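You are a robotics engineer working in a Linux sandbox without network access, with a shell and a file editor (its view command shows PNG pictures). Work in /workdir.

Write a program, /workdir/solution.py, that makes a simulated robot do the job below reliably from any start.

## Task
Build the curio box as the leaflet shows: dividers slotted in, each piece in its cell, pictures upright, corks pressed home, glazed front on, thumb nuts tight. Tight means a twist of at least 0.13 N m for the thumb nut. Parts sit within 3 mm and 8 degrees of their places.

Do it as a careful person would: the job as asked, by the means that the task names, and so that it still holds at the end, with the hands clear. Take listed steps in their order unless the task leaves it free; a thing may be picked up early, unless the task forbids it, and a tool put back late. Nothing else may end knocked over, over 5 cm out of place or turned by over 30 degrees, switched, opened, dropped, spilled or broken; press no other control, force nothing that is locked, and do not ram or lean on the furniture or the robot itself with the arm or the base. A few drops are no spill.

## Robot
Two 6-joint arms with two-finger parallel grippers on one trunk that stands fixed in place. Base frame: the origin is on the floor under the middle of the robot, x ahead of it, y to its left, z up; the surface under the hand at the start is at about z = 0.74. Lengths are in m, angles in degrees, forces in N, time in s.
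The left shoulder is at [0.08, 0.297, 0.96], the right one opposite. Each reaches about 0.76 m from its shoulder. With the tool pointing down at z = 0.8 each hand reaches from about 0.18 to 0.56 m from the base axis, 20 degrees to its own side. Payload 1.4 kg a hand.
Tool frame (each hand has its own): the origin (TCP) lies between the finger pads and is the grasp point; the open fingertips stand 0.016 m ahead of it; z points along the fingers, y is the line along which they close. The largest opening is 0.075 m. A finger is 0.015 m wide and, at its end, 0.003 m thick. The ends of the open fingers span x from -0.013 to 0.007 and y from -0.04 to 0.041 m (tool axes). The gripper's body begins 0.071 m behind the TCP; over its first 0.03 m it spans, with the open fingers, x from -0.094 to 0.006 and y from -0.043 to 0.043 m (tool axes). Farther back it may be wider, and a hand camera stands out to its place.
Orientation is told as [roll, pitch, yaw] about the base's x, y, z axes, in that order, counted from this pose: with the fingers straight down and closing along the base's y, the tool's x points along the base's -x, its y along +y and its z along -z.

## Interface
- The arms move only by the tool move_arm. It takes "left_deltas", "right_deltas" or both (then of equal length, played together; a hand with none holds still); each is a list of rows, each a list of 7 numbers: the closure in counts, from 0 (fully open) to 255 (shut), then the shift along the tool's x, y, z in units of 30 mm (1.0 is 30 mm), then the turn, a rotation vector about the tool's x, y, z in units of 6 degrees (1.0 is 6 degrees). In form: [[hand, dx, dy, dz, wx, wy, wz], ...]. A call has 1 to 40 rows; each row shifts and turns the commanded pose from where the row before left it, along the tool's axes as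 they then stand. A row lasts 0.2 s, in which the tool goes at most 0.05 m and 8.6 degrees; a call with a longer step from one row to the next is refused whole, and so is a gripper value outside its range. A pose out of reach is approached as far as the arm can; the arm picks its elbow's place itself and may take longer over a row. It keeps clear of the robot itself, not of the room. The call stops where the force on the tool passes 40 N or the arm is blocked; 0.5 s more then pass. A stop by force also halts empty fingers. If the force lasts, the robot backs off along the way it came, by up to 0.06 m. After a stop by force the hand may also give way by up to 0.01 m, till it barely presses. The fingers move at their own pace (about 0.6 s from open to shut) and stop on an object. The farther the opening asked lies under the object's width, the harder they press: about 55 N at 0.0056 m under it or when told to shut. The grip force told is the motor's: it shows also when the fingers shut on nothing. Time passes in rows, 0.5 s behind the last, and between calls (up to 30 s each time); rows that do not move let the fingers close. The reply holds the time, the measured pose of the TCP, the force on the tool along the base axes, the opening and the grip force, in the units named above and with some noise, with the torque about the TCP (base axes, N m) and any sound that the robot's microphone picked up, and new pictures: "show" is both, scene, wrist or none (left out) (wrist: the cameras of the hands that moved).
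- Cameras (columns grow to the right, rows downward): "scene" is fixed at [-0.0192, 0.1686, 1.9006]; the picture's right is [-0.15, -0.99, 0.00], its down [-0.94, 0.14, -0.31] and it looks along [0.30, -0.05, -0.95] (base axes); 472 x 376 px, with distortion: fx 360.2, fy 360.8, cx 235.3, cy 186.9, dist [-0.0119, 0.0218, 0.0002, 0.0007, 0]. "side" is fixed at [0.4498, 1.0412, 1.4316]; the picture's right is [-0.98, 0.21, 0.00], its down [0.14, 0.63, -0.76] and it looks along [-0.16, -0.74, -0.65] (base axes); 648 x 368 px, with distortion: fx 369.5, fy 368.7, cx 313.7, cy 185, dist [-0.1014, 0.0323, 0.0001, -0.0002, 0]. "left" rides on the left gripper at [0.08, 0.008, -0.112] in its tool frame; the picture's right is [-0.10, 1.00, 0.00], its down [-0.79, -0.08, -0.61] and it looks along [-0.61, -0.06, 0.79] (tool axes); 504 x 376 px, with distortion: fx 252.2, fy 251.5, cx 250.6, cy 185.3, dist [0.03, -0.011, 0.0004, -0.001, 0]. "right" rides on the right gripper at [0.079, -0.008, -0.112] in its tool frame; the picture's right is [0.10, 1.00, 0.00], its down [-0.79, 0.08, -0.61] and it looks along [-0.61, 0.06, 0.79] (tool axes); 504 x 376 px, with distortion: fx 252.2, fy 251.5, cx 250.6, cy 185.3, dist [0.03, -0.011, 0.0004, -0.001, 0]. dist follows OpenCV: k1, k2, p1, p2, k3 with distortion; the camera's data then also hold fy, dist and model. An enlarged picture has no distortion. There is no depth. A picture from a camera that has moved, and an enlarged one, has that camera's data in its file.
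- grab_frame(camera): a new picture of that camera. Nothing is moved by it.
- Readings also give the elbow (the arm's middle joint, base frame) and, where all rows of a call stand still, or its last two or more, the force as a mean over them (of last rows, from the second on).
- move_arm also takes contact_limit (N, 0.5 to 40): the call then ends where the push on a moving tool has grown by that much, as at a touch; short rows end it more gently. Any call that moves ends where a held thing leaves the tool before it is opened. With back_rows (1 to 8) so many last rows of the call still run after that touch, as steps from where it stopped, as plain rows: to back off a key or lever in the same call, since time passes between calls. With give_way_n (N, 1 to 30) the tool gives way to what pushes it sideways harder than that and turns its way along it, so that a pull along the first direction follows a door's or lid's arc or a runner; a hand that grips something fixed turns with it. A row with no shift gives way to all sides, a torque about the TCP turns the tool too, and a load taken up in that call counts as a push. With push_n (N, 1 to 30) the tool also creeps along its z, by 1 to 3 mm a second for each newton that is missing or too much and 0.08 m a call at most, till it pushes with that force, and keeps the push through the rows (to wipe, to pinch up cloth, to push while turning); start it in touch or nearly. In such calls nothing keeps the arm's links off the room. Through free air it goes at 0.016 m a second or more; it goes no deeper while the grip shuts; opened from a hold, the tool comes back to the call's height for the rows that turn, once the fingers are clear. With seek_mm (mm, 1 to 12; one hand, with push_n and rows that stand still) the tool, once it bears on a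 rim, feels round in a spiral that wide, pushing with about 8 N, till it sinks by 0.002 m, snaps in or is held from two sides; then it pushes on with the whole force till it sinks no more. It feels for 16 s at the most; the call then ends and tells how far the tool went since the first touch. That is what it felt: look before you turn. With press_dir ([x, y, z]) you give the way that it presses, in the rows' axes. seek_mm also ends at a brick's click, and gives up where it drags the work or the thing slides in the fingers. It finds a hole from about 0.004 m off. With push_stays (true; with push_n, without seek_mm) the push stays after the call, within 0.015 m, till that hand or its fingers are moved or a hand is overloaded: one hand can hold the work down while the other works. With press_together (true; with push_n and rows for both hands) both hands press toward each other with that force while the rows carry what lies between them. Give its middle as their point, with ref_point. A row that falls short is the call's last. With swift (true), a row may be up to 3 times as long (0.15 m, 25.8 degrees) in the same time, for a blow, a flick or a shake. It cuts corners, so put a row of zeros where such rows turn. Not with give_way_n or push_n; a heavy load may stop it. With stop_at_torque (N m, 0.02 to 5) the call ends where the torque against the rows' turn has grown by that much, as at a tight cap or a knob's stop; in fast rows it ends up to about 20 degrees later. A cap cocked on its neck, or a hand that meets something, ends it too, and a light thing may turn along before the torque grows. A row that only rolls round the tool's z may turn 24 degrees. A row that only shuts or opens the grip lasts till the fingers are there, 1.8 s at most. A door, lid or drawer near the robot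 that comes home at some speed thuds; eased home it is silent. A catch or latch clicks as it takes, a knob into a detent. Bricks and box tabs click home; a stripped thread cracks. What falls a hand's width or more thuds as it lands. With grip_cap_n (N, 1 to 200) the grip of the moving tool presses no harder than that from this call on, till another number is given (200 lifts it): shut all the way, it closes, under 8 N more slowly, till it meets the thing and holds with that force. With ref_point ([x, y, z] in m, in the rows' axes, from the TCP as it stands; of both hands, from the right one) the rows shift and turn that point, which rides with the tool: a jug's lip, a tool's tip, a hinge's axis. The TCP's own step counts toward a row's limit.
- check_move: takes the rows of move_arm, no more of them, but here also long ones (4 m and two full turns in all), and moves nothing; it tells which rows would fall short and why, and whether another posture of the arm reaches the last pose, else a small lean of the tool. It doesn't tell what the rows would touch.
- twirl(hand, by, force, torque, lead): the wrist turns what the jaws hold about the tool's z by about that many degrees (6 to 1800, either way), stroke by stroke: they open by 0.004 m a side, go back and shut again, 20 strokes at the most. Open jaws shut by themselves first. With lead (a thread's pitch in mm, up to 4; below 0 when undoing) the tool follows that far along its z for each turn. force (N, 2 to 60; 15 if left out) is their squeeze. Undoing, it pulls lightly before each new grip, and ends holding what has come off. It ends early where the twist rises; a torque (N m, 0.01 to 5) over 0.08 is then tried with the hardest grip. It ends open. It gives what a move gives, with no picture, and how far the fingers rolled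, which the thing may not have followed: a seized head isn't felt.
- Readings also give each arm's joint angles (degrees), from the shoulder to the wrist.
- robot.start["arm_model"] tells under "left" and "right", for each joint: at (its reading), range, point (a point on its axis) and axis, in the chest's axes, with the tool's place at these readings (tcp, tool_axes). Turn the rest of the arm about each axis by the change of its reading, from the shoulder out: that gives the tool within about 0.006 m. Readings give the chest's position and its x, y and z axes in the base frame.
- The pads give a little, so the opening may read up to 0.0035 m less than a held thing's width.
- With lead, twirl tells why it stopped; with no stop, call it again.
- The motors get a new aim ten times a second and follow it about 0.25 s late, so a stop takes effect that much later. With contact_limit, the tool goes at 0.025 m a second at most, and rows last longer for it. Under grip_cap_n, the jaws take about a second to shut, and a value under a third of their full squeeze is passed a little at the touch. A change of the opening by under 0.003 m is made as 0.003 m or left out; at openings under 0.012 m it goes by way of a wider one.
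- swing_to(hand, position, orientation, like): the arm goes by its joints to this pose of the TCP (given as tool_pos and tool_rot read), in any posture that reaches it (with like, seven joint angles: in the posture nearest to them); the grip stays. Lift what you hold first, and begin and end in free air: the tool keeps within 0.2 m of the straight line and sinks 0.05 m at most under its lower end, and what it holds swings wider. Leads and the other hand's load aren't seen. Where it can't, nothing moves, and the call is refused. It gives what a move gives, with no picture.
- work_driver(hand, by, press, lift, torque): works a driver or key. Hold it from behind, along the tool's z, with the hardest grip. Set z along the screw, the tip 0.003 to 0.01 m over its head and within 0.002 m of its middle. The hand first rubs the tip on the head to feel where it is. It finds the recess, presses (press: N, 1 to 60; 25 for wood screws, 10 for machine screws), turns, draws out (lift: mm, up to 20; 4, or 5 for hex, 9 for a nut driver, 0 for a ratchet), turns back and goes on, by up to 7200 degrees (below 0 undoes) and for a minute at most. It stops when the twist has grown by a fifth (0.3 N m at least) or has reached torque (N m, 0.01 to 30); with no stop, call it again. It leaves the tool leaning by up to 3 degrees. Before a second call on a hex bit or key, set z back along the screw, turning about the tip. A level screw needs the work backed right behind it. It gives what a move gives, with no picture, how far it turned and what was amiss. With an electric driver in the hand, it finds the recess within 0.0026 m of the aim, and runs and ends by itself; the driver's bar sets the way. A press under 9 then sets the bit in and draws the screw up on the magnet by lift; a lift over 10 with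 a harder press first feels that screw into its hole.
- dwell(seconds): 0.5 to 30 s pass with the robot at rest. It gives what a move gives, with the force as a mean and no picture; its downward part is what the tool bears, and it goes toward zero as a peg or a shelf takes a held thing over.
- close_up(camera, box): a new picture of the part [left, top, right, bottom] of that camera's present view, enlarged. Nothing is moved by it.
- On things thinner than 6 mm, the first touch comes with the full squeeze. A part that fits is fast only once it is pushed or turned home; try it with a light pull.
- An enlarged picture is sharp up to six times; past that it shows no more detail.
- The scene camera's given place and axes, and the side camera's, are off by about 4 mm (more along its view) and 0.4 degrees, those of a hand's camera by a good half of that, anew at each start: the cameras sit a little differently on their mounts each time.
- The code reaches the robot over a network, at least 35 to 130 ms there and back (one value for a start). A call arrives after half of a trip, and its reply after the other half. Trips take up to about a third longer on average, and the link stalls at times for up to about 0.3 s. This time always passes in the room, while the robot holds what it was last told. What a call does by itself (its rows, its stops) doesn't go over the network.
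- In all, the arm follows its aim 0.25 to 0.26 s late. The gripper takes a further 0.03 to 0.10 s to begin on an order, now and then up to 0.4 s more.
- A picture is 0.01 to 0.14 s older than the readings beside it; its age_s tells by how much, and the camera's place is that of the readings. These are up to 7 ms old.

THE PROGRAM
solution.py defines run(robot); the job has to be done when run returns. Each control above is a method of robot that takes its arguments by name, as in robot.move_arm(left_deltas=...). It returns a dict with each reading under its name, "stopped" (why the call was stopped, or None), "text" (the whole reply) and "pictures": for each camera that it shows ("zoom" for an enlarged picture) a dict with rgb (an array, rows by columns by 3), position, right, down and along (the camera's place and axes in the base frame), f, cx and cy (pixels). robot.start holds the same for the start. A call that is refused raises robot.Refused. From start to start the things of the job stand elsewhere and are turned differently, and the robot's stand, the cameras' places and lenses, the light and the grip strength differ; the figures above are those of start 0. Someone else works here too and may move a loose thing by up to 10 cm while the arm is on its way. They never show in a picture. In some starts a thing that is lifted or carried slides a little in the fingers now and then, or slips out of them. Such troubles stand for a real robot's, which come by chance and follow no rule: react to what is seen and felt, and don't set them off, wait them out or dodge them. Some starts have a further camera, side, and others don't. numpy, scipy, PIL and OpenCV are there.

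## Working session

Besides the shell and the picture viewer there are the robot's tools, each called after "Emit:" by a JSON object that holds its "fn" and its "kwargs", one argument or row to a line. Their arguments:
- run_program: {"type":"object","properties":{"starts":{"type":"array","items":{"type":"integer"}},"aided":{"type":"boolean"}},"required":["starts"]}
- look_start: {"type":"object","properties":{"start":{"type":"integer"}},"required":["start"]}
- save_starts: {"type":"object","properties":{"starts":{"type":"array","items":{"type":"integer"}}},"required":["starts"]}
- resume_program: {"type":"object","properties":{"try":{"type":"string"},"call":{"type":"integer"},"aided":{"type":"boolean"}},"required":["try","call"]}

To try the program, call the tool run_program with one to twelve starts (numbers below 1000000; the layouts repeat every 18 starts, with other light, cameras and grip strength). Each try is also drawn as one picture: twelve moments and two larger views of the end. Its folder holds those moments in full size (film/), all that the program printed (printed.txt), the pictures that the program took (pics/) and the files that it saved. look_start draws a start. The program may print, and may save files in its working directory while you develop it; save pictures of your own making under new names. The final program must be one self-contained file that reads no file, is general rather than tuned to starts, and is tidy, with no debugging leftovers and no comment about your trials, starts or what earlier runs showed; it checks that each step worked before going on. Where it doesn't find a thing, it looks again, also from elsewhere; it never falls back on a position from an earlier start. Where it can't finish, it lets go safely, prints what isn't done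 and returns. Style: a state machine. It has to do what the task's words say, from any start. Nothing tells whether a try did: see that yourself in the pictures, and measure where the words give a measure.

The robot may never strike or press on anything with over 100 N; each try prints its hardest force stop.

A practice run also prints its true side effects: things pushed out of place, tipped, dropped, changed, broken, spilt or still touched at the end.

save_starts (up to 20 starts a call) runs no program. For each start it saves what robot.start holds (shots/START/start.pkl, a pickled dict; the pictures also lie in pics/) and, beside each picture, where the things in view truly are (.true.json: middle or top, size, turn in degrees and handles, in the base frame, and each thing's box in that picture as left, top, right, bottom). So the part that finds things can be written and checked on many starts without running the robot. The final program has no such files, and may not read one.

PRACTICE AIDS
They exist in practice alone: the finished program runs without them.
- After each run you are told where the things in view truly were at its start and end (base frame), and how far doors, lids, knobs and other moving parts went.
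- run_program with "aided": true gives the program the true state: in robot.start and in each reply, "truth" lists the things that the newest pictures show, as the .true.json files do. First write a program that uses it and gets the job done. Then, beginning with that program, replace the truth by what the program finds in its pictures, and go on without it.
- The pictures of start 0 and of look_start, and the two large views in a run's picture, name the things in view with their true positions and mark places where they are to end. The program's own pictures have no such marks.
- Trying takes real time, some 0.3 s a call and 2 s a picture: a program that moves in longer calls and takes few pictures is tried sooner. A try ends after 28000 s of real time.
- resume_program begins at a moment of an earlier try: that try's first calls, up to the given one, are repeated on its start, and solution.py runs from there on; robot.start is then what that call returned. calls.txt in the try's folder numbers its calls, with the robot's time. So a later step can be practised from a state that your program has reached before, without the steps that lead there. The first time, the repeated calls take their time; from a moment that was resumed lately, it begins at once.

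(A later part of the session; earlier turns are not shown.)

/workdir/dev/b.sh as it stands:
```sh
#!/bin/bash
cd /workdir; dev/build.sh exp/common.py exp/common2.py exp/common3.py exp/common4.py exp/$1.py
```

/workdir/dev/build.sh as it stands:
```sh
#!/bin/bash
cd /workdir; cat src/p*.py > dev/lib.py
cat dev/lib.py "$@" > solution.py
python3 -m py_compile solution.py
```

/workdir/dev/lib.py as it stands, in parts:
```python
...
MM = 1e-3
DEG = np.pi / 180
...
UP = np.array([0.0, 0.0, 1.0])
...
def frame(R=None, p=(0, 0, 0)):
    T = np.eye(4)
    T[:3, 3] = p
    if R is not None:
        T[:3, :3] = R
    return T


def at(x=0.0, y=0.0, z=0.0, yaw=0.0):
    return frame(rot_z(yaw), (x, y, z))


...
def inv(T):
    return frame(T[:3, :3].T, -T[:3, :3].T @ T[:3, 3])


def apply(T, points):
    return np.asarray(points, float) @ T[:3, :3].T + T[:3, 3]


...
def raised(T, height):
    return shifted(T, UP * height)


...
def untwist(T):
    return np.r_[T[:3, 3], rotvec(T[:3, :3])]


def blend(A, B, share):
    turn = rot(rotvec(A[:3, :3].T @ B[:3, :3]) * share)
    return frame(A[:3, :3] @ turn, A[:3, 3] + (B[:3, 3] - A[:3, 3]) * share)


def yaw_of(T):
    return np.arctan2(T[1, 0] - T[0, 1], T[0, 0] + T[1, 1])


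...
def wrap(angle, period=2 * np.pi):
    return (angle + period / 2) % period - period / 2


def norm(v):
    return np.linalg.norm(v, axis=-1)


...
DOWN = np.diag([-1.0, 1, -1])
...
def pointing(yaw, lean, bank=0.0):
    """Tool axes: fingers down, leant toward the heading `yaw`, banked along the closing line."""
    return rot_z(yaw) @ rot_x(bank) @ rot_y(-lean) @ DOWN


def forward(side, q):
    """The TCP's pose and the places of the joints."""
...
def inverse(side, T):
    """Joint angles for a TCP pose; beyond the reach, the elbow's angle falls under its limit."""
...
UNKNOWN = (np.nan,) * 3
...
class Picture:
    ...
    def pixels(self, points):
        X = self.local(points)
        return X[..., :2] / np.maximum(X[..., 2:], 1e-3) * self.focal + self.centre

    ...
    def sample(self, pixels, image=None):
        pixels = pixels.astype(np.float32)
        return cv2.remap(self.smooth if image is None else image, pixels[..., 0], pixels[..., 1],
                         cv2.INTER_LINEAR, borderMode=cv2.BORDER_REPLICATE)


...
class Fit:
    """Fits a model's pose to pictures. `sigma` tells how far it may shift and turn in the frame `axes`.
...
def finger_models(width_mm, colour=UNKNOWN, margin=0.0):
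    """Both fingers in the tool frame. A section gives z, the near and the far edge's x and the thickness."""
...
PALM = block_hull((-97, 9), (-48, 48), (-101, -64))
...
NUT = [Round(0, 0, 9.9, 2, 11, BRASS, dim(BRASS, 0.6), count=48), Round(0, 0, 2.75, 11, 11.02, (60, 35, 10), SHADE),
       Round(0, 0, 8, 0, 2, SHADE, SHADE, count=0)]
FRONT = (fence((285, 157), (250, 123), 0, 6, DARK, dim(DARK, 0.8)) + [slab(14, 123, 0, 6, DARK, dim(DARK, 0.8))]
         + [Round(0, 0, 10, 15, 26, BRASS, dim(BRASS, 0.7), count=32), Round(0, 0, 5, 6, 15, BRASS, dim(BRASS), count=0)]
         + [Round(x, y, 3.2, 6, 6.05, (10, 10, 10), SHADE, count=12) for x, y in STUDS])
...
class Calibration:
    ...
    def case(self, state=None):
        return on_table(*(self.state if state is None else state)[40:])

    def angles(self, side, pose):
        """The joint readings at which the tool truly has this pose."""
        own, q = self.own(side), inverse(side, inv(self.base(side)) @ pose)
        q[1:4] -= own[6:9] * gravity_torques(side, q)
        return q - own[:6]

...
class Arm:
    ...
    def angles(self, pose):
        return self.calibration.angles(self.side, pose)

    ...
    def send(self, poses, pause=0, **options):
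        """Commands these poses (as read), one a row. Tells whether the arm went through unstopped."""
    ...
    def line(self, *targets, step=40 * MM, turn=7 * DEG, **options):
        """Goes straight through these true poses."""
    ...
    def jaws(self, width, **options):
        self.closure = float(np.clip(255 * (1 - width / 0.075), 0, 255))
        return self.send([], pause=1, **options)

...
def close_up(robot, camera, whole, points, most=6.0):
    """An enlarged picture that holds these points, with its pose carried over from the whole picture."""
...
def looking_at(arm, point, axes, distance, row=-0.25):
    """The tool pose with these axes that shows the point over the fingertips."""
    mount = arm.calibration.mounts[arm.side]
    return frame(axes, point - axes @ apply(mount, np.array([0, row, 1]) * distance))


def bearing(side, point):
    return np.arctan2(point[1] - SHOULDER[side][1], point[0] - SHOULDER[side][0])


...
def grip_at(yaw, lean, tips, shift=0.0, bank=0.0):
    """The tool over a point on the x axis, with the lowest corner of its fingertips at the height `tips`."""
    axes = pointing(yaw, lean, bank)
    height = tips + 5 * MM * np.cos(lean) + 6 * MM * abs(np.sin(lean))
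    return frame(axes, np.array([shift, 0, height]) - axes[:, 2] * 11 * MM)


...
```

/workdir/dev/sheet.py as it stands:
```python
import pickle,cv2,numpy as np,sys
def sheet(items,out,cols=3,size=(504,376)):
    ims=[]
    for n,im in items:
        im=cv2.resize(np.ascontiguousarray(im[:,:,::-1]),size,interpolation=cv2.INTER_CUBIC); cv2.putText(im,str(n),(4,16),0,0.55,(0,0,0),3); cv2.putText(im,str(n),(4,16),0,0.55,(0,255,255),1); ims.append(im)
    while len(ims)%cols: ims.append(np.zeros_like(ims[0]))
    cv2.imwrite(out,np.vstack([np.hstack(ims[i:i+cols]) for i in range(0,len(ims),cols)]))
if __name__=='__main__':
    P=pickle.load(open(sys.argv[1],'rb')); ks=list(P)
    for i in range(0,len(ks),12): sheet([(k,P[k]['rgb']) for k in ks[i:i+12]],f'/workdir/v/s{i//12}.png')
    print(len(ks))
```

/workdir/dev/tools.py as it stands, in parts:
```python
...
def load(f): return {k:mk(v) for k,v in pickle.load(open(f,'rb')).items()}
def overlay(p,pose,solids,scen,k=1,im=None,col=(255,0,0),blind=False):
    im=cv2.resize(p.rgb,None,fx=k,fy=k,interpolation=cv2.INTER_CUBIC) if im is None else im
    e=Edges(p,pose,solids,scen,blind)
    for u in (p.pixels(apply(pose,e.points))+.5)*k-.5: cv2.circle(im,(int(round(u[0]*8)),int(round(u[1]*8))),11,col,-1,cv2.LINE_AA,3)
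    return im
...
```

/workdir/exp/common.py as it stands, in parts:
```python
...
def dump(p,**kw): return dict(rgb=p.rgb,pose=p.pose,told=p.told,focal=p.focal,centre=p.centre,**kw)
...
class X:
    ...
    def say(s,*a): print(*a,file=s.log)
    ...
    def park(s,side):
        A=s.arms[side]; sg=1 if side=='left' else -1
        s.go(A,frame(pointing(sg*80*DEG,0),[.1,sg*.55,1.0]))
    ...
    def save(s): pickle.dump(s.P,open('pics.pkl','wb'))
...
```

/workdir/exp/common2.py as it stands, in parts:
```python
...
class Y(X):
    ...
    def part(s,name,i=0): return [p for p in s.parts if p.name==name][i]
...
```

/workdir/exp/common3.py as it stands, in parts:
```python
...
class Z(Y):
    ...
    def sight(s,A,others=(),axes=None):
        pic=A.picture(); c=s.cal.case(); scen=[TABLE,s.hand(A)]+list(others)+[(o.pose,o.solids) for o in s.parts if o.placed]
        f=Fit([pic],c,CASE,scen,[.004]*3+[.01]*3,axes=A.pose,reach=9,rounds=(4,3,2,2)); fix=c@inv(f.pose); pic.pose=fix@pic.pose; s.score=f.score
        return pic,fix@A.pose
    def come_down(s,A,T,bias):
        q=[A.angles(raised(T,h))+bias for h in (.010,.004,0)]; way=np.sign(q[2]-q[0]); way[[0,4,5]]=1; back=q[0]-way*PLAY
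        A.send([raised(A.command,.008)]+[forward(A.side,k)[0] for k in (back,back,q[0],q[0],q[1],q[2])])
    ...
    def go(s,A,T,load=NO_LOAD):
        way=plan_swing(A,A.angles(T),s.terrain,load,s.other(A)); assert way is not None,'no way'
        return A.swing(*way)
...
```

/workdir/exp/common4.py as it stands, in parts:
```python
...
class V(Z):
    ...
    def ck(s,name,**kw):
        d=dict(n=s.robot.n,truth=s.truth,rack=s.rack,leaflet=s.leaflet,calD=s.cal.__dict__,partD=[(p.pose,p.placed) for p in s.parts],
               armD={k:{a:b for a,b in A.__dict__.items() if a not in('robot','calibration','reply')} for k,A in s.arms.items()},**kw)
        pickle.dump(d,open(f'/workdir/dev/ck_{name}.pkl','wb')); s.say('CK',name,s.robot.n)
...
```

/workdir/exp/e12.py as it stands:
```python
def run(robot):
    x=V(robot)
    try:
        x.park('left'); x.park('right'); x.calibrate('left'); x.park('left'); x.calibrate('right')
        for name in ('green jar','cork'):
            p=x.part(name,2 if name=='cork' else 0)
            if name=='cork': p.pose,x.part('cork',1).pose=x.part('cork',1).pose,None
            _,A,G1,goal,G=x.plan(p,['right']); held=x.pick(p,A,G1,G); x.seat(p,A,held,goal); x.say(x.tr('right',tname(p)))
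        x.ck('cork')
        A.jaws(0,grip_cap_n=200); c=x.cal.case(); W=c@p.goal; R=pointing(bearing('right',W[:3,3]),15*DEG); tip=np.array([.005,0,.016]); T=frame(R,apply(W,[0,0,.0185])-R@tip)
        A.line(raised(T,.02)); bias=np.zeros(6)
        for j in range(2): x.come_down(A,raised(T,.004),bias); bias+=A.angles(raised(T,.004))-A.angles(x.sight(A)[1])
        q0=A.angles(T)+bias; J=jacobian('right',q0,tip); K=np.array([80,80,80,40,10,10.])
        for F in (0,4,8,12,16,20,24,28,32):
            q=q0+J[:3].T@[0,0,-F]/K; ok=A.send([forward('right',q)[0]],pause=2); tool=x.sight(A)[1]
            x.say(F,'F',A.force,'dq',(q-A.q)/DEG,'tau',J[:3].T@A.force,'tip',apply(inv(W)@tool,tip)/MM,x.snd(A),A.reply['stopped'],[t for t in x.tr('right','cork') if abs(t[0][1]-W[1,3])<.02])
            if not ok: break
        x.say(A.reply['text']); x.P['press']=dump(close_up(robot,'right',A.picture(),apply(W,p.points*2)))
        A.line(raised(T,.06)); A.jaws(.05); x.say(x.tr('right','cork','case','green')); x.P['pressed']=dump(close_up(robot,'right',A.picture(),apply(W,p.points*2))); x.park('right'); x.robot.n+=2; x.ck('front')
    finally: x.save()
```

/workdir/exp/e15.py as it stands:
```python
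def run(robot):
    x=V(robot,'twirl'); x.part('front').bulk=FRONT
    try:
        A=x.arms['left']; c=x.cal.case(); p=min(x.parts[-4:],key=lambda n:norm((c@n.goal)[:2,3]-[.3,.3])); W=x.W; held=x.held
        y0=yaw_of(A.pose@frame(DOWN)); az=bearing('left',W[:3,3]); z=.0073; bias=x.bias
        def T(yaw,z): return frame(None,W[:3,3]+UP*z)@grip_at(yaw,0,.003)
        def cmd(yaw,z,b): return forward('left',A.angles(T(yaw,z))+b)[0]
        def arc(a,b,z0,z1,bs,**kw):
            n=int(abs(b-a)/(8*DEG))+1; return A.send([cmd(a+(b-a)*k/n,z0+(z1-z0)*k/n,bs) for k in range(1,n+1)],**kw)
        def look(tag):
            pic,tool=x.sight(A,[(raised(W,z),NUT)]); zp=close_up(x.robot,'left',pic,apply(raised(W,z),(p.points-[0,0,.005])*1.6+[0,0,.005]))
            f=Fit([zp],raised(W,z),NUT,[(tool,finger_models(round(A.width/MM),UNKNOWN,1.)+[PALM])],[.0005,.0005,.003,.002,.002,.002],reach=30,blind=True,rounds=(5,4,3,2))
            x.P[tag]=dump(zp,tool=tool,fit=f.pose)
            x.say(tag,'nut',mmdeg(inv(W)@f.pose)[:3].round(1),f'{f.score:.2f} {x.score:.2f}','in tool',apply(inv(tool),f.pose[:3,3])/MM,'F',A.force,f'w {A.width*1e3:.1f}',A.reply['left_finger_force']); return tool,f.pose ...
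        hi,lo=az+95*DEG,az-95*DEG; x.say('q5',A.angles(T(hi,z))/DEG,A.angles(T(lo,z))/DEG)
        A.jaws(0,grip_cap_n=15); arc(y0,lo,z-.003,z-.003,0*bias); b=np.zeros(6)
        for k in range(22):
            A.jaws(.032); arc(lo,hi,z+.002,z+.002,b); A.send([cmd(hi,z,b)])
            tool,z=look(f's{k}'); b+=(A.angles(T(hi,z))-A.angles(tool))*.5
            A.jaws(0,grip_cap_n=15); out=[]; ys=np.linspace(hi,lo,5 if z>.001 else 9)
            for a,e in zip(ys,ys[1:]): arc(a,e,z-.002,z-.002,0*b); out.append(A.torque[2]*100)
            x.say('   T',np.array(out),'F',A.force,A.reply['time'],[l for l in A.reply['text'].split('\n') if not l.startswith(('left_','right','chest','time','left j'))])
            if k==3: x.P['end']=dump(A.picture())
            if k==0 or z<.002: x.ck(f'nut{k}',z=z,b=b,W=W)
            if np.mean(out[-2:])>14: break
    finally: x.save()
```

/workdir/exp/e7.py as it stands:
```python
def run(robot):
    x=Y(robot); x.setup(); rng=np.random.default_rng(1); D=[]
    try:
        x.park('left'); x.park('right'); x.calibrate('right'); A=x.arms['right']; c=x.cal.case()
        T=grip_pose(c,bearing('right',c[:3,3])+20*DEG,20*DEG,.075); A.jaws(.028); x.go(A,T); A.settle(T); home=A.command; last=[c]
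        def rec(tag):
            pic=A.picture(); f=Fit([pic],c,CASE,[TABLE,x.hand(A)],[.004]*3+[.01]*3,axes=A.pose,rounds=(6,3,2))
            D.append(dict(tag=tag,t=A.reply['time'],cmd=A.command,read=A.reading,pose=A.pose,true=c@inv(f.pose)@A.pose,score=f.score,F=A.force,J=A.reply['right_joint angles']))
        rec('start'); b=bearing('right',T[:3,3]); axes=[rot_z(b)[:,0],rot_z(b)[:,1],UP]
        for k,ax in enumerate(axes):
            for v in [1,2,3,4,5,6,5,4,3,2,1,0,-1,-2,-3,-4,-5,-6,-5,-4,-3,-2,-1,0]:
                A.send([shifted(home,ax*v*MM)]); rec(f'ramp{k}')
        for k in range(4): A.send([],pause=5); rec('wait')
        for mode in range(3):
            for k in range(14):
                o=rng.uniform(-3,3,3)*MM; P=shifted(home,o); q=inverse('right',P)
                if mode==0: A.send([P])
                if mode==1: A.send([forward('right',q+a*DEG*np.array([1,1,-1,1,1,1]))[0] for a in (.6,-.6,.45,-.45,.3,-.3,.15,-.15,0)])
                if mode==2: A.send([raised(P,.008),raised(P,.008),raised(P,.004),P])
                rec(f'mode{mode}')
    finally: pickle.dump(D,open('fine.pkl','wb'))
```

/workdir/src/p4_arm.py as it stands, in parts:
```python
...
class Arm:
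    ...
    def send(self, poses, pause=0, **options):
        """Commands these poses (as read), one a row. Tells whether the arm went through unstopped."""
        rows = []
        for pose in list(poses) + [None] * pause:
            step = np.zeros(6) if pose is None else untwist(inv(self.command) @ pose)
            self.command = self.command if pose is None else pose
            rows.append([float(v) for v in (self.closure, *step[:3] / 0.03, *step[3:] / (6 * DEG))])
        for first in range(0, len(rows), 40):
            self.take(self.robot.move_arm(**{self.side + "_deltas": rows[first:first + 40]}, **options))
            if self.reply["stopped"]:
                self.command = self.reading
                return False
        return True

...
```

Emit:
{"fn": "resume_program", "kwargs": {
  "try": "026_start11",
  "call": 260,
  "aided": true
}}

```text
start 11: the program crashed; ended at 468 s after 132 calls; force stops 0; side effects: none; picture: runs/027_start11/film.png
truly, at the start (base frame, m): black curio case middle [0.384, 0.129, 0.769], turned -91.0 degrees; long divider middle [0.561, -0.233, 0.762], turned -89.0 degrees; short divider middle [0.526, -0.154, 0.762], turned -89.0 degrees; short divider middle [0.528, -0.314, 0.762], turned -89.0 degrees; short divider middle [0.493, -0.234, 0.762], turned -89.0 degrees; red pigment jar middle [0.263, 0.266, 0.751], turned -52.0 degrees; blue pigment jar middle [0.397, -0.352, 0.751], turned 60.0 degrees; green pigment jar middle [0.384, -0.082, 0.751], turned -3.0 degrees; red cotton reel middle [0.301, -0.177, 0.755], turned -61.0 degrees; black cotton reel middle [0.423, -0.294, 0.755], turned 72.0 degrees; fish picture block middle [0.435, -0.056, 0.753], turned -177.0 degrees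; bee picture block middle [0.328, -0.247, 0.753], turned 150.0 degrees; watch picture block middle [0.266, 0.019, 0.753], turned -80.0 degrees; glazed front middle [0.318, 0.461, 0.753], turned -84.0 degrees; cork stopper middle [0.249, 0.17, 0.748], turned 129.0 degrees; cork stopper middle [0.383, -0.163, 0.748], turned -6.0 degrees
truly, at the end (base frame, m): black curio case middle [0.384, 0.131, 0.769], turned -91.0 degrees; long divider middle [0.561, -0.233, 0.762], turned -89.0 degrees; short divider middle [0.526, -0.154, 0.762], turned -89.0 degrees; short divider middle [0.528, -0.314, 0.762], turned -89.0 degrees; short divider middle [0.493, -0.234, 0.762], turned -89.0 degrees; red pigment jar middle [0.263, 0.266, 0.751], turned -52.0 degrees; blue pigment jar middle [0.397, -0.352, 0.751], turned 60.0 degrees; green pigment jar middle [0.414, 0.035, 0.758], turned 45.0 degrees; red cotton reel middle [0.301, -0.177, 0.755], turned -61.0 degrees; black cotton reel middle [0.423, -0.294, 0.755], turned 72.0 degrees; fish picture block middle [0.435, -0.056, 0.753], turned -177.0 degrees; bee picture block middle [0.328, -0.247, 0.753], turned 150.0 degrees; watch picture block middle [0.266, 0.019, 0.753], turned -80.0 degrees; glazed front middle [0.384, 0.132, 0.796], turned 89.0 degrees; cork stopper middle [0.249, 0.17, 0.748], turned 129.0 degrees; cork stopper middle [0.414, 0.035, 0.772], turned 14.0 degrees
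Traceback (most recent call last):
  File "solution.py", line 1181, in run
    for a,e in zip(ys,ys[1:]): arc(a,e,z-.002,z-.002,0*b); out.append(A.torque[2]*100)
                               ~~~^^^^^^^^^^^^^^^^^^^^^^^
  File "solution.py", line 1169, in arc
    n=int(abs(b-a)/(8*DEG))+1; return A.send([cmd(a+(b-a)*k/n,z0+(z1-z0)*k/n,bs) for k in range(1,n+1)],**kw)
                                      ~~~~~~^^^^^^^^^^^^^^^^^^^^^^^^^^^^^^^^^^^^^^^^^^^^^^^^^^^^^^^^^^^^^^^^^
  File "solution.py", line 695, in send
    self.take(self.robot.move_arm(**{self.side + "_deltas": rows[first:first + 40]}, **options))
              ~~~~~~~~~~~~~~~~~~~^^^^^^^^^^^^^^^^^^^^^^^^^^^^^^^^^^^^^^^^^^^^^^^^^^^^^^^^^^^^^^
  File "solution.py", line 1123, in g
    def g(**kw): s.n+=1; return f(**kw)
                                ~^^^^^^
Refused: row 1 steps farther than a row can; nothing moved
```

```bash
cd /workdir; cat runs/027_start11/log.txt | cut -c1-200 | tail -62; tail -1 runs/027_start11/calls.txt | cut -c1-150
```

```text
q5 [  1.7  10.2 134.5  33.9   0.8 -85.8] [-18.1  10.1 134.6  33.9   0.8  84.4]
s0 nut [-0.2 -0.8  7. ] 0.81 0.90 in tool [ 0.5  0.3 20.3] F [-0.2 -0.3  0.8] w 31.9 0.1
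   T [5. 8. 6. 5.] F [ 0.4 -0.6  2.5] 271.0 []
CK nut0 272
s1 nut [-0.1 -0.7  6.5] 0.73 0.87 in tool [ 0.4  0.1 19.8] F [ 0.6  0.  -1.3] w 31.9 0.0
   T [5. 6. 5. 0.] F [-1.7  1.6  2.2] 287.9 []
s2 nut [-0.3 -0.4  6.2] 0.79 0.90 in tool [ 0.7  0.2 19.6] F [ 1.3  0.3 -1.1] w 31.9 0.0
   T [5. 4. 4. 8.] F [-2.3 -1.2  0.5] 304.3 []
s3 nut [-0.1 -1.3  5.5] 0.78 0.91 in tool [ 1.7 -0.4 19.3] F [-0.8 -0.2  0.9] w 31.9 0.1
   T [7. 4. 5. 7.] F [ 1.4 -2.6  1.3] 320.9 []
s4 nut [-0.2 -1.   5.6] 0.85 0.87 in tool [ 2.   2.  19.8] F [0.  0.8 0.5] w 31.9 0.1
   T [4. 6. 5. 5.] F [ 1.3 -1.   2.7] 337.4 []
s5 nut [-0.1 -0.9  5.3] 0.81 0.85 in tool [ 1.9  0.7 19.6] F [0.4 0.5 0.4] w 31.9 0.1
   T [6. 7. 2. 6.] F [ 0.4 -0.6  1. ] 354.1 []
s6 nut [-0.2 -0.7  4.5] 0.77 0.88 in tool [ 0.6  0.6 19.7] F [0.5 0.1 0.9] w 31.9 0.1
   T [4. 5. 8. 8.] F [-3.4 -0.2  0.5] 371.0 []
s7 nut [-0.2 -0.6  4.3] 0.80 0.91 in tool [ 1.1 -0.3 18.8] F [-0.9 -0.3  0.7] w 31.9 0.0
   T [1. 8. 8. 6.] F [-3.4 -1.4 -1. ] 387.7 []
s8 nut [-0.1 -0.7  3.7] 0.80 0.83 in tool [ 0.  -0.  19.7] F [ 1.5 -0.5  0.6] w 31.9 0.1
   T [4. 5. 0. 3.] F [ 3.3 -1.4  0.5] 404.4 []
s9 nut [-0.2 -0.6  3.5] 0.80 0.89 in tool [ 1.   0.7 19.5] F [0.3 0.1 1.3] w 31.7 0.2
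   T [8. 8. 4. 9.] F [ 4.1 -1.7 -0.4] 421.1 []
s10 nut [-0.2 -0.6  3.1] 0.80 0.86 in tool [-0.2 -1.1 19.3] F [0.9 0.5 0.4] w 31.9 0.1
   T [5. 7. 8. 8.] F [-2.5 -1.3  1.4] 437.6 []
s11 nut [-0.2 -0.5  2.3] 0.79 0.88 in tool [ 0.6  0.5 18.9] F [ 2.   0.1 -0.1] w 31.9 0.1
   T [ 2. 12. 13.  6.] F [ 0.4  0.1 -0.5] 454.4 []
s12 nut [-0.2 -0.7  2.4] 0.83 0.89 in tool [ 0.5  0.7 19.1] F [ 0.7 -0.3  0.7] w 32.1 0.0
391 468.0 s move_arm
```

```bash
cd /workdir; python3 - <<'EOF'
s=open('src/p4_arm.py').read()
a=s.index("        rows = []\n        for pose in list(poses)"); b=s.index("        for first in range(0, len(rows), 40):")
s=s[:a]+'''        steps = []
        for pose in poses:
            way, origin = untwist(inv(self.command) @ pose), self.command
            count = int(max(norm(way[:3]) / 0.049, norm(way[3:]) / (8.5 * DEG))) + 1
            for k in range(count):
                last, self.command = self.command, blend(origin, pose, (k + 1) / count)
                steps.append(untwist(inv(last) @ self.command))
        rows = [[float(v) for v in (self.closure, *step[:3] / 0.03, *step[3:] / (6 * DEG))]
                for step in steps + [np.zeros(6)] * pause]
'''+s[b:]
open('src/p4_arm.py','w').write(s)
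s=open('exp/e15.py').read()
s=s.replace("5 if z>.001 else 9","2 if z>.0012 else 13").replace("range(22)","range(26)").replace("if k==0 or z<.002: x.ck(f'nut{k}',z=z,b=b,W=W)","if z<.002: x.ck(f'nut{k}',z=z,b=b,W=W)").replace("np.mean(out[-2:])>14","len(out)>2 and np.mean(out[-2:])>14")
open('exp/e15.py','w').write(s)
EOF
dev/b.sh e15
```

```text
(no output)
```

Emit:
{"fn": "resume_program", "kwargs": {
  "try": "026_start11",
  "call": 260,
  "aided": true
}}

```text
start 11: the program ran to its end; ended at 640 s after 185 calls; force stops 0; side effects: curio nut is still touched; picture: runs/028_start11/film.png
truly, at the start (base frame, m): black curio case middle [0.384, 0.129, 0.769], turned -91.0 degrees; long divider middle [0.561, -0.233, 0.762], turned -89.0 degrees; short divider middle [0.526, -0.154, 0.762], turned -89.0 degrees; short divider middle [0.528, -0.314, 0.762], turned -89.0 degrees; short divider middle [0.493, -0.234, 0.762], turned -89.0 degrees; red pigment jar middle [0.263, 0.266, 0.751], turned -52.0 degrees; blue pigment jar middle [0.397, -0.352, 0.751], turned 60.0 degrees; green pigment jar middle [0.384, -0.082, 0.751], turned -3.0 degrees; red cotton reel middle [0.301, -0.177, 0.755], turned -61.0 degrees; black cotton reel middle [0.423, -0.294, 0.755], turned 72.0 degrees; fish picture block middle [0.435, -0.056, 0.753], turned -177.0 degrees; bee picture block middle [0.328, -0.247, 0.753], turned 150.0 degrees; watch picture block middle [0.266, 0.019, 0.753], turned -80.0 degrees; glazed front middle [0.318, 0.461, 0.753], turned -84.0 degrees; cork stopper middle [0.249, 0.17, 0.748], turned 129.0 degrees; cork stopper middle [0.383, -0.163, 0.748], turned -6.0 degrees
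truly, at the end (base frame, m): black curio case middle [0.383, 0.134, 0.769], turned -92.0 degrees; long divider middle [0.561, -0.233, 0.762], turned -89.0 degrees; short divider middle [0.526, -0.154, 0.762], turned -89.0 degrees; short divider middle [0.528, -0.314, 0.762], turned -89.0 degrees; short divider middle [0.493, -0.234, 0.762], turned -89.0 degrees; red pigment jar middle [0.263, 0.266, 0.751], turned -52.0 degrees; blue pigment jar middle [0.397, -0.352, 0.751], turned 60.0 degrees; red cotton reel middle [0.301, -0.177, 0.755], turned -61.0 degrees; black cotton reel middle [0.423, -0.294, 0.755], turned 72.0 degrees; fish picture block middle [0.435, -0.056, 0.753], turned -177.0 degrees; bee picture block middle [0.328, -0.247, 0.753], turned 150.0 degrees; watch picture block middle [0.266, 0.019, 0.753], turned -80.0 degrees; glazed front middle [0.383, 0.135, 0.796], turned 88.0 degrees; cork stopper middle [0.249, 0.17, 0.748], turned 129.0 degrees; cork stopper middle [0.412, 0.037, 0.772], turned 13.0 degrees; cork stopper middle [0.324, -0.064, 0.748], turned 89.0 degrees
```

```bash
cd /workdir; cat runs/028_start11/log.txt | cut -c1-200 | tail -26; tail -1 runs/028_start11/calls.txt | cut -c1-150
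```

```text
   T [-4.] F [-1.7  1.8 -0.7] 461.7 []
s14 nut [-0.2 -0.8  2.4] 0.75 0.84 in tool [-0.2  0.2 18.1] F [-0.1  0.2  0.5] w 32.1 0.1
   T [6.] F [ 0.1 -0.3  1.8] 476.4 []
s15 nut [-0.2 -0.8  2.4] 0.75 0.84 in tool [ 0.2  0.7 19.5] F [ 0.2 -0.6  0.8] w 32.1 0.1
   T [14.] F [2.5 0.7 0.3] 491.0 []
s16 nut [-0.2 -1.1  2.6] 0.84 0.84 in tool [-0.2  0.1 17.9] F [ 1.1 -1.  -0.3] w 32.1 0.0
   T [11.] F [ 1.9 -0.4  0.4] 506.2 []
s17 nut [-0.  -0.9  2.6] 0.82 0.84 in tool [ 1.9  0.8 19.1] F [-2.   0.1  0.7] w 32.1 0.1
   T [8.] F [ 2.2 -0.6  1.2] 521.4 []
s18 nut [-0.3 -0.5  2.7] 0.83 0.86 in tool [ 1.5  0.5 19.9] F [0.3 0.6 0.4] w 32.1 0.0
   T [12.] F [1.5 0.3 2.2] 535.9 []
s19 nut [-0.2 -0.9  2.6] 0.82 0.88 in tool [ 2.1  0.8 18.9] F [ 0.  -0.2 -0.1] w 31.9 0.0
   T [9.] F [ 0.4 -1.3  3.2] 550.7 []
s20 nut [-0.2 -0.8  2.5] 0.84 0.90 in tool [ 1.2  0.8 19.4] F [-0.8 -1.2  1.1] w 32.1 0.2
   T [-4.] F [-1.8  0.1 -0.2] 563.2 ['stopped in row 12 (left hand): the held thing left the tool; the commanded pose is now the measured one']
s21 nut [-0.3 -1.3  2.9] 0.83 0.81 in tool [-0.9  4.5 17.5] F [ 0.3 -0.5 -0.5] w 31.9 0.0
   T [9.] F [1.7 0.2 0.9] 580.0 []
s22 nut [-0.3 -1.2  2.9] 0.81 0.80 in tool [-0.   2.1 19.3] F [-1.8  0.7  0.4] w 31.9 0.0
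   T [0.] F [ 0.5  0.4 -0.2] 595.6 ['stopped in row 25 (left hand): the held thing left the tool; the commanded pose is now the measured one']
s23 nut [-0.2 -0.7  2.5] 0.83 0.85 in tool [ 0.7  1.8 19.4] F [ 0.9 -0.7 -0.1] w 31.9 0.1
   T [-1.] F [-0.8 -0.1 -0.5] 610.8 ['stopped in row 25 (left hand): the held thing left the tool; the commanded pose is now the measured one']
s24 nut [-0.2 -0.4  2.1] 0.79 0.87 in tool [-4.2 -1.4 18.2] F [ 0.9 -0.4  0.2] w 31.9 0.1
   T [-1.] F [0.1 0.2 1. ] 623.3 ['stopped in row 11 (left hand): the held thing left the tool; the commanded pose is now the measured one']
s25 nut [-0.2 -0.2  1.9] 0.83 0.84 in tool [-3.8  1.3 15.7] F [0.7 0.  0.8] w 31.9 0.2
   T [6.] F [1.2 1.3 0. ] 640.3 []
CK nut25 445
445 640.3 s move_arm
```

```bash
cd /workdir; cat > exp/e16.py <<'EOF'
def run(robot):
    x=V(robot,'nut25'); x.part('front').bulk=FRONT
    try:
        A=x.arms['left']; c=x.cal.case(); p=x.parts[-1]; W=x.W; az=bearing('left',W[:3,3]); z=.0024; b=x.b
        def T(yaw,z): return frame(None,W[:3,3]+UP*z)@grip_at(yaw,0,.003)
        def cmd(yaw,z,b): return forward('left',A.angles(T(yaw,z))+b)[0]
        def arc(a,b,z0,z1,bs,**kw):
            n=int(abs(b-a)/(8*DEG))+1; return A.send([cmd(a+(b-a)*k/n,z0+(z1-z0)*k/n,bs) for k in range(1,n+1)],**kw)
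        def look(tag):
            pic,tool=x.sight(A,[(raised(W,z),NUT)]); zp=close_up(x.robot,'left',pic,apply(raised(W,z),(p.points-[0,0,.005])*1.6+[0,0,.005]))
            x.P[tag]=dump(zp,tool=tool,fit=raised(W,z)); return tool
        hi=az+40*DEG; now=az-95*DEG
        for cap in (15,30,200):
            A.jaws(.034); arc(now,hi+.1,z+.002,z+.002,b); A.send([cmd(hi,z,b)])
            for j in range(3):
                tool=look(f'{cap}_o'); b=b+(A.angles(T(hi,z))-A.angles(tool))*.6; x.come_down(A,T(hi,z),b)
            tool=look(f'{cap}_o'); x.say('in tool',apply(inv(tool),raised(W,z)[:3,3])/MM)
            A.jaws(0,grip_cap_n=cap); base=A.command; y0=yaw_of(tool); ax=frame(None,A.reading[:3,3])
            for k in range(16):
                A.send([ax@at(yaw=-(k+1)*1.5*DEG)@inv(ax)@base],pause=1); tool=look(f'{cap}_{k}'); qc=inverse('left',A.command)
                x.say(cap,k,'yaw',round(wrap(yaw_of(tool)-y0)/DEG,1),'lag',(qc-A.q)/DEG,'T',A.torque*100,'F',A.force,f'w {A.width*1e3:.1f}',A.reply['left_finger_force'],[l for l in A.reply['text'].split('\n') if not l.startswith(('left_','right','chest','time','left j'))])
            now=hi-24*DEG
        A.jaws(.034); A.line(raised(A.pose,.05)); x.park('left')
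        B=x.arms['right']; x.go(B,looking_at(B,W[:3,3],pointing(60*DEG,48*DEG),.2,-.1)); x.P['side']=dump(close_up(x.robot,'right',x.sight(B)[0],apply(W,p.points*2)),fit=W)
    finally: x.save()
EOF
dev/b.sh e16
```

```text
(no output)
```

Emit:
{"fn": "resume_program", "kwargs": {
  "try": "028_start11",
  "call": 445,
  "aided": true
}}

```text
start 11: the program ran to its end; ended at 756 s after 195 calls; force stops 0; side effects: none; picture: runs/029_start11/film.png
truly, at the start (base frame, m): black curio case middle [0.384, 0.129, 0.769], turned -91.0 degrees; long divider middle [0.561, -0.233, 0.762], turned -89.0 degrees; short divider middle [0.526, -0.154, 0.762], turned -89.0 degrees; short divider middle [0.528, -0.314, 0.762], turned -89.0 degrees; short divider middle [0.493, -0.234, 0.762], turned -89.0 degrees; red pigment jar middle [0.263, 0.266, 0.751], turned -52.0 degrees; blue pigment jar middle [0.397, -0.352, 0.751], turned 60.0 degrees; green pigment jar middle [0.384, -0.082, 0.751], turned -3.0 degrees; red cotton reel middle [0.301, -0.177, 0.755], turned -61.0 degrees; black cotton reel middle [0.423, -0.294, 0.755], turned 72.0 degrees; fish picture block middle [0.435, -0.056, 0.753], turned -177.0 degrees; bee picture block middle [0.328, -0.247, 0.753], turned 150.0 degrees; watch picture block middle [0.266, 0.019, 0.753], turned -80.0 degrees; glazed front middle [0.318, 0.461, 0.753], turned -84.0 degrees; cork stopper middle [0.249, 0.17, 0.748], turned 129.0 degrees; cork stopper middle [0.383, -0.163, 0.748], turned -6.0 degrees
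truly, at the end (base frame, m): black curio case middle [0.382, 0.134, 0.769], turned -92.0 degrees; long divider middle [0.561, -0.233, 0.762], turned -89.0 degrees; short divider middle [0.526, -0.154, 0.762], turned -89.0 degrees; short divider middle [0.528, -0.314, 0.762], turned -89.0 degrees; short divider middle [0.493, -0.234, 0.762], turned -89.0 degrees; red pigment jar middle [0.263, 0.266, 0.751], turned -52.0 degrees; blue pigment jar middle [0.397, -0.352, 0.751], turned 60.0 degrees; green pigment jar middle [0.412, 0.038, 0.758], turned 44.0 degrees; red cotton reel middle [0.301, -0.177, 0.755], turned -61.0 degrees; black cotton reel middle [0.423, -0.294, 0.755], turned 72.0 degrees; fish picture block middle [0.435, -0.056, 0.753], turned -177.0 degrees; bee picture block middle [0.328, -0.247, 0.753], turned 150.0 degrees; watch picture block middle [0.266, 0.019, 0.753], turned -80.0 degrees; glazed front middle [0.383, 0.135, 0.796], turned 88.0 degrees; cork stopper middle [0.249, 0.17, 0.748], turned 129.0 degrees; cork stopper middle [0.412, 0.038, 0.772], turned 13.0 degrees
```

```bash
cd /workdir; cat runs/029_start11/log.txt | cut -c1-200 | tail -56
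```

```text
in tool [ 0.2  0.3 20. ]
15 0 yaw 56.9 lag [ 0.1  0.1 -0.1  0.9 -0.2  0.5] T [-2.  2.  1.] F [-0.9 -0.4 -0.2] w 19.2 13.8 []
15 1 yaw 104.2 lag [-0.1  0.2 -0.2  1.  -0.4  0.4] T [ 3.  3. -1.] F [ 0.3 -1.1  0.2] w 19.0 13.5 []
15 2 yaw 134.0 lag [ 0.   0.3 -0.4  1.2 -0.3  0.5] T [2. 2. 3.] F [-0.5  0.4 -0.5] w 18.8 12.9 []
15 3 yaw 153.7 lag [-0.2  0.4 -0.5  1.3 -0.5  0.5] T [1. 9. 6.] F [-1.4 -0.5  0.8] w 18.8 12.8 []
15 4 yaw 83.7 lag [-0.1  0.2 -0.2  0.9 -0.4  1. ] T [ 2. -1.  4.] F [-0.9 -1.7 -0.2] w 18.8 12.9 []
15 5 yaw 121.0 lag [-0.2  0.3 -0.3  1.2 -0.6  0.9] T [6. 7. 6.] F [-0.8 -0.9  1.1] w 18.8 12.9 []
15 6 yaw 97.1 lag [-0.   0.1 -0.   0.9 -0.5  1. ] T [2. 6. 7.] F [1.1 0.7 1.4] w 18.8 12.6 []
15 7 yaw 105.2 lag [-0.1  0.2 -0.2  1.  -0.6  1.1] T [0. 2. 7.] F [ 0.  -0.1  1. ] w 18.8 12.7 []
15 8 yaw 119.0 lag [-0.2  0.2 -0.2  1.1 -0.6  1.4] T [ 9. -3. 14.] F [-0.7 -0.8  0.4] w 18.8 12.6 []
15 9 yaw 135.0 lag [-0.3  0.3 -0.4  1.3 -0.8  1.1] T [ 8.  9. 12.] F [-0.3 -1.   0. ] w 18.8 13.8 []
15 10 yaw 107.4 lag [-0.3  0.  -0.   0.9 -0.9  0.8] T [1. 1. 9.] F [-0.9 -0.3 -0.6] w 19.0 13.4 []
15 11 yaw 101.6 lag [-0.1  0.1 -0.1  1.  -0.6  0.9] T [ 3. -2. 11.] F [-0.3 -1.2  1.1] w 19.2 14.1 []
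15 12 yaw 107.2 lag [-0.1  0.2 -0.2  1.  -0.7  0.9] T [ 4.  5. 10.] F [-1.1 -0.8  0.4] w 19.2 14.1 []
15 13 yaw 99.6 lag [-0.2  0.3 -0.3  1.2 -0.7  0.9] T [5. 4. 4.] F [-1.1 -1.4 -0.4] w 19.2 14.9 []
15 14 yaw 115.4 lag [-0.2  0.3 -0.4  1.2 -0.8  0.9] T [ 6.  1. 11.] F [-1.  -0.4 -0.1] w 19.2 14.6 []
15 15 yaw 130.1 lag [-0.1  0.3 -0.4  1.2 -0.7  0.9] T [-1.  0. 11.] F [ 0.1 -0.4  0.1] w 19.2 14.4 []
in tool [-0.2 -0.4 19.3]
30 0 yaw 25.0 lag [-0.1  0.3  0.1  0.7 -0.3  0.4] T [-2. -8.  4.] F [-0.7 -0.6  0.1] w 18.8 28.7 []
30 1 yaw 53.3 lag [-0.2  0.4 -0.1  0.9 -0.4  0.5] T [6. 8. 8.] F [ 0.1 -1.2  0.2] w 18.8 28.7 []
30 2 yaw 66.9 lag [-0.4  0.3 -0.   1.  -0.5  0.4] T [11. 11. 10.] F [ 1.9  0.  -0.4] w 18.6 28.5 []
30 3 yaw 29.8 lag [-0.4  0.2  0.1  0.9 -0.6  0.5] T [ 3. -1.  6.] F [ 1.9 -1.3  1.2] w 18.6 28.4 []
30 4 yaw 27.7 lag [-0.2  0.3 -0.   0.9 -0.5  0.9] T [12. 11.  5.] F [-0.6  0.1  0. ] w 18.6 27.6 []
30 5 yaw 25.5 lag [-0.3  0.3  0.1  0.8 -0.6  0.8] T [-1.  3.  6.] F [ 0.1 -0.5  0.6] w 18.6 27.3 []
30 6 yaw 30.3 lag [-0.2  0.2  0.1  0.9 -0.6  0.8] T [-9.  9.  7.] F [ 3.2 -0.2  0. ] w 18.4 27.5 []
30 7 yaw 36.5 lag [-0.3  0.3  0.   0.8 -0.6  1.1] T [14. 10. 14.] F [ 1.7 -0.2 -0.1] w 18.6 27.5 []
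30 8 yaw 50.8 lag [-0.3  0.4 -0.1  1.  -0.7  1.2] T [-2.  5. 13.] F [ 0.6 -0.3  0.5] w 18.6 27.9 []
30 9 yaw 27.6 lag [-0.4  0.1  0.2  0.8 -0.9  1.1] T [ 3. 11. 16.] F [ 0.5 -0.9  0.8] w 18.6 28.2 []
30 10 yaw 31.2 lag [-0.5  0.2  0.1  0.8 -0.9  1.5] T [ 4.  7. 19.] F [ 1.2 -1.   0.2] w 18.6 27.9 []
30 11 yaw 47.7 lag [-0.5  0.3 -0.1  1.  -1.   1.3] T [21. 15. 13.] F [-0.2  0.   0.1] w 18.6 27.9 []
30 12 yaw 21.5 lag [-0.3  0.2  0.1  0.8 -0.7  1.4] T [16.  5. 12.] F [ 1.2 -1.6  0.2] w 18.8 29.0 []
30 13 yaw 17.7 lag [-0.2  0.2  0.   0.8 -0.6  1.5] T [ 9. 10. 16.] F [ 0.6 -1.8  0.7] w 18.8 28.9 []
30 14 yaw 29.4 lag [-0.3  0.3 -0.1  1.  -0.8  1.3] T [21.  0. 17.] F [ 0.6 -1.5  0.2] w 18.8 29.2 []
30 15 yaw 46.6 lag [-0.3  0.4 -0.2  1.1 -0.8  1.4] T [ 7.  4. 16.] F [-0.1 -1.2  0.9] w 18.8 29.3 []
in tool [ 0.4  0.8 19.8]
200 0 yaw 147.8 lag [-0.3  0.3  0.1  0.6 -0.3  0.7] T [-8. -5. 12.] F [-0.2  0.1  0.1] w 18.6 60.1 []
200 1 yaw 176.4 lag [-0.4  0.3  0.1  0.6 -0.5  1.1] T [-3. -6. 15.] F [-0.8  0.4  1. ] w 18.6 59.7 []
200 2 yaw -176.8 lag [-0.5  0.3  0.   0.7 -0.7  0.8] T [ 6. 29. 10.] F [-0.5 -1.1 -0.2] w 18.6 59.9 []
200 3 yaw -153.7 lag [-0.5  0.4 -0.1  0.9 -0.7  0.7] T [17.  3.  8.] F [-1.3 -0.6 -0.3] w 18.4 60.5 []
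200 4 yaw -152.0 lag [-0.5  0.6 -0.3  1.1 -0.7  1. ] T [-4. 15.  9.] F [-1.2 -0.9  0.7] w 18.4 60.2 []
200 5 yaw 155.5 lag [-0.3  0.2  0.1  0.6 -0.4  0.8] T [18. -1. 10.] F [-1.6 -0.2  0.4] w 18.4 60.0 []
200 6 yaw -168.4 lag [-0.4  0.3 -0.   0.8 -0.6  0.9] T [ 7. 21.  8.] F [-1.  -1.5  0.3] w 18.2 60.6 []
200 7 yaw -154.5 lag [-0.5  0.3 -0.   0.9 -0.7  1. ] T [16. 17. 14.] F [-0.7 -0.4  1.3] w 18.2 60.0 []
200 8 yaw 162.7 lag [-0.4  0.1  0.2  0.6 -0.6  1.4] T [-1. -1. 16.] F [-2.9 -1.3  1.1] w 18.2 60.0 []
200 9 yaw 171.4 lag [-0.5  0.2  0.1  0.6 -0.7  1.6] T [17. 12. 18.] F [-0.7 -1.7  1. ] w 18.2 60.0 []
200 10 yaw 176.4 lag [-0.5  0.2  0.   0.7 -0.7  1.8] T [ 6. 10. 24.] F [-1.7 -1.7  0.3] w 18.2 59.8 []
200 11 yaw -168.1 lag [-0.6  0.4 -0.1  0.8 -0.8  1.9] T [26. 18. 21.] F [-0.8 -1.   0.2] w 18.2 60.6 []
200 12 yaw -158.4 lag [-0.5  0.4 -0.2  0.9 -0.8  2. ] T [24. 14. 19.] F [-0.4 -1.2  0.5] w 18.2 60.1 []
200 13 yaw -150.0 lag [-0.6  0.5 -0.3  1.  -0.8  2.1] T [14. 23. 27.] F [-0.4 -0.5  0.1] w 18.2 60.4 []
200 14 yaw 166.6 lag [-0.6  0.2  0.1  0.6 -0.9  2. ] T [19. -4. 26.] F [ 0.5 -1.   0.3] w 18.2 59.9 []
200 15 yaw 169.6 lag [-0.7  0.1  0.2  0.5 -0.9  1.9] T [25.  6. 27.] F [-1.1 -0.6 -0.2] w 18.2 60.1 []
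```

```bash
cd /workdir/dev; cat > t32.py <<'EOF'
from tools import *
P=load('/workdir/runs/029_start11/pics.pkl'); ims=[]
for cap in (15,30,200):
    out=[]
    for k in ['o']+list(range(16)):
        p=P[f'{cap}_{k}']; f=Fit([p],p.fit,NUT,[(p.tool,finger_models(32 if k=='o' else 19,UNKNOWN,1.)+[PALM])],[.001,.001,.001,.002,.002,.002],reach=20,blind=True,rounds=(5,4,3,2))
        a=np.arange(720)*np.pi/360; ring=np.stack([apply(frame(None,f.pose[:3,3]),np.c_[r*np.cos(a),r*np.sin(a),0*a+.011]) for r in (.0094,.0096,.0098)])
        v=p.sample(p.pixels(ring))[...,0].mean(0); yaw=yaw_of(p.tool@frame(DOWN)); m=np.cos(a-yaw)>.6; v=(v-cv2.GaussianBlur(v[None],(0,0),15)[0])*m
        F=np.fft.rfft(v); n=np.abs(F[15:35]).argmax()+15; out.append((round(yaw/DEG,1),int(n),round(-np.angle(F[24])/24/DEG,1)))
    print(cap,'tool',np.array([o[0] for o in out])-out[0][0]); print('  nut',np.unwrap([o[2] for o in out],period=15),out[0][1])
p=P['side']; im=overlay(p,raised(p.fit,.0024),NUT,[],blind=True)
sheet([('side',p.rgb),('ov',im),('200_15',P['200_15'].rgb)],'/workdir/v/a.png')
EOF
python3 t32.py
```

```text
15 tool [  0.   -0.9  -2.3  -3.8  -5.1  -6.2  -7.7  -9.1 -10.4 -11.6 -13.3 -15.1 -16.7 -18.2 -19.6 -21.  -22.6]
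  nut [ -7.3  -9.2 -12.8 -14.2 -13.3 -13.8 -13.8 -13.5 -13.5 -13.9 -12.6 -12.8  -9.9  -9.4  -9.7 -10.4 -11.3] 20
30 tool [  0.   -0.7  -1.9  -3.7  -4.9  -6.1  -7.7  -9.2 -10.2 -11.6 -13.1 -14.2 -15.8 -17.5 -18.9 -20.4 -21.8]
  nut [ 5.6  5.3  2.2  1.8  1.9  0.7  0.3  0.7  1.2  0.2  0.6  0.2 -0.8 -0.5 -2.3  1.3  1.8] 20
200 tool [  0.   -0.1  -1.1  -2.7  -4.4  -5.6  -7.5  -8.8  -9.9 -11.2 -12.3 -13.7 -15.  -16.5 -17.8 -19.3 -20.7]
  nut [ 0.4  3.7  2.   1.3 -0.2 -2.  -1.7 -1.9 -1.4 -1.5 -1.6 -3.7 -4.7 -6.3 -8.7 -6.2 -4.9] 20
```

View /workdir/v/a.png

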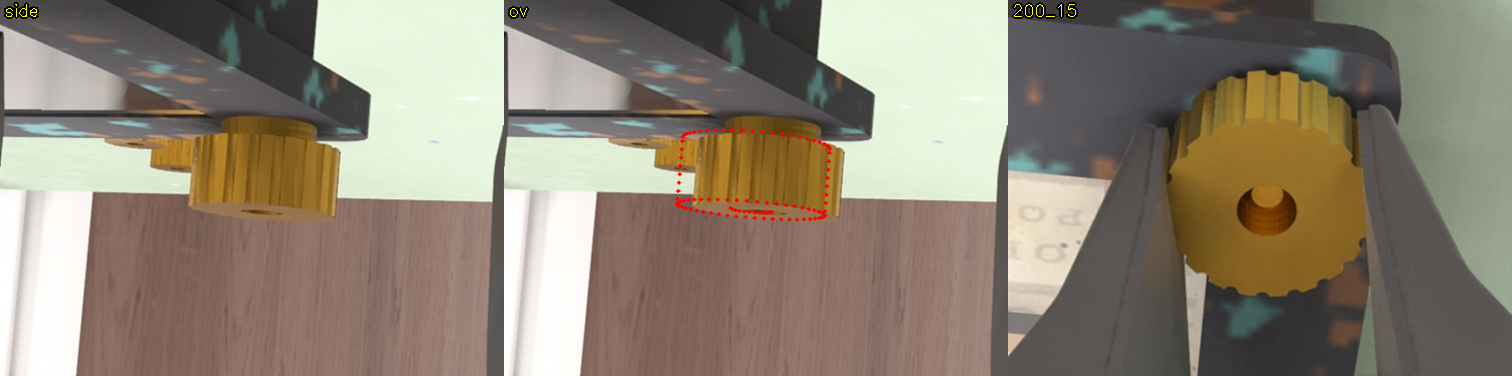

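```bash
cd /workdir/dev; sed -i 's/np.angle(F\[24\])\/24/np.angle(F[20])\/20/; s/period=15/period=18/; s/out.append((round(yaw\/DEG,1),int(n)/out.append((round(yaw\/DEG,1),int(n)/' t32.py; python3 t32.py
```

```text
15 tool [  0.   -0.9  -2.3  -3.8  -5.1  -6.2  -7.7  -9.1 -10.4 -11.6 -13.3 -15.1 -16.7 -18.2 -19.6 -21.  -22.6]
  nut [4.4 4.6 4.6 4.4 4.4 4.2 4.3 4.2 4.3 4.1 4.1 4.1 3.7 3.8 3.7 3.5 3.8] 20
30 tool [  0.   -0.7  -1.9  -3.7  -4.9  -6.1  -7.7  -9.2 -10.2 -11.6 -13.1 -14.2 -15.8 -17.5 -18.9 -20.4 -21.8]
  nut [4.  4.1 4.1 3.9 3.7 3.5 3.7 3.6 3.8 3.3 3.1 2.9 2.5 2.  1.8 1.7 1.5] 20
200 tool [  0.   -0.1  -1.1  -2.7  -4.4  -5.6  -7.5  -8.8  -9.9 -11.2 -12.3 -13.7 -15.  -16.5 -17.8 -19.3 -20.7]
  nut [ 1.4  1.4  1.3  1.   1.   0.9  0.9  0.8  0.8  0.6  0.3 -1.  -2.1 -3.4 -4.5 -5.4 -6.6] 20
```

```bash
cd /workdir; python3 - <<'EOF'
s=open('exp/e16.py').read()
s=s.replace("for cap in (15,30,200):","for cap in (200,201,202):").replace("grip_cap_n=cap","grip_cap_n=200").replace("range(16)","range(14)").replace("(k+1)*1.5*DEG","(k+1)*5*DEG").replace("now=hi-24*DEG","now=hi-70*DEG").replace("'yaw',round(wrap(yaw_of(tool)-y0)/DEG,1),","")
s=s[:s.index("        A.jaws(.034); A.line(raised(A.pose,.05))")]+"    finally: x.save()\n"
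open('exp/e17.py','w').write(s)
EOF
dev/b.sh e17; cd dev; sed -e 's/029_start11/030_start11/; s/(15,30,200)/(200,201,202)/; s/range(16)/range(14)/' t32.py | grep -v -e "P\['side" -e "^sheet" > t33.py
```

```text
(no output)
```

Emit:
{"fn": "resume_program", "kwargs": {
  "try": "028_start11",
  "call": 445,
  "aided": true
}}

```text
start 11: the program ran to its end; ended at 737 s after 171 calls; force stops 0; side effects: curio nut is still touched; picture: runs/030_start11/film.png
truly, at the start (base frame, m): black curio case middle [0.384, 0.129, 0.769], turned -91.0 degrees; long divider middle [0.561, -0.233, 0.762], turned -89.0 degrees; short divider middle [0.526, -0.154, 0.762], turned -89.0 degrees; short divider middle [0.528, -0.314, 0.762], turned -89.0 degrees; short divider middle [0.493, -0.234, 0.762], turned -89.0 degrees; red pigment jar middle [0.263, 0.266, 0.751], turned -52.0 degrees; blue pigment jar middle [0.397, -0.352, 0.751], turned 60.0 degrees; green pigment jar middle [0.384, -0.082, 0.751], turned -3.0 degrees; red cotton reel middle [0.301, -0.177, 0.755], turned -61.0 degrees; black cotton reel middle [0.423, -0.294, 0.755], turned 72.0 degrees; fish picture block middle [0.435, -0.056, 0.753], turned -177.0 degrees; bee picture block middle [0.328, -0.247, 0.753], turned 150.0 degrees; watch picture block middle [0.266, 0.019, 0.753], turned -80.0 degrees; glazed front middle [0.318, 0.461, 0.753], turned -84.0 degrees; cork stopper middle [0.249, 0.17, 0.748], turned 129.0 degrees; cork stopper middle [0.383, -0.163, 0.748], turned -6.0 degrees
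truly, at the end (base frame, m): black curio case middle [0.381, 0.135, 0.769], turned -94.0 degrees; long divider middle [0.561, -0.233, 0.762], turned -89.0 degrees; short divider middle [0.526, -0.154, 0.762], turned -89.0 degrees; short divider middle [0.528, -0.314, 0.762], turned -89.0 degrees; short divider middle [0.493, -0.234, 0.762], turned -89.0 degrees; red pigment jar middle [0.263, 0.266, 0.751], turned -52.0 degrees; blue pigment jar middle [0.397, -0.352, 0.751], turned 60.0 degrees; green pigment jar middle [0.406, 0.038, 0.758], turned 42.0 degrees; red cotton reel middle [0.301, -0.177, 0.755], turned -61.0 degrees; black cotton reel middle [0.423, -0.294, 0.755], turned 72.0 degrees; fish picture block middle [0.435, -0.056, 0.753], turned -177.0 degrees; bee picture block middle [0.328, -0.247, 0.753], turned 150.0 degrees; watch picture block middle [0.266, 0.019, 0.753], turned -80.0 degrees; glazed front middle [0.381, 0.136, 0.796], turned 86.0 degrees; cork stopper middle [0.249, 0.17, 0.748], turned 129.0 degrees; cork stopper middle [0.406, 0.038, 0.772], turned 11.0 degrees
```

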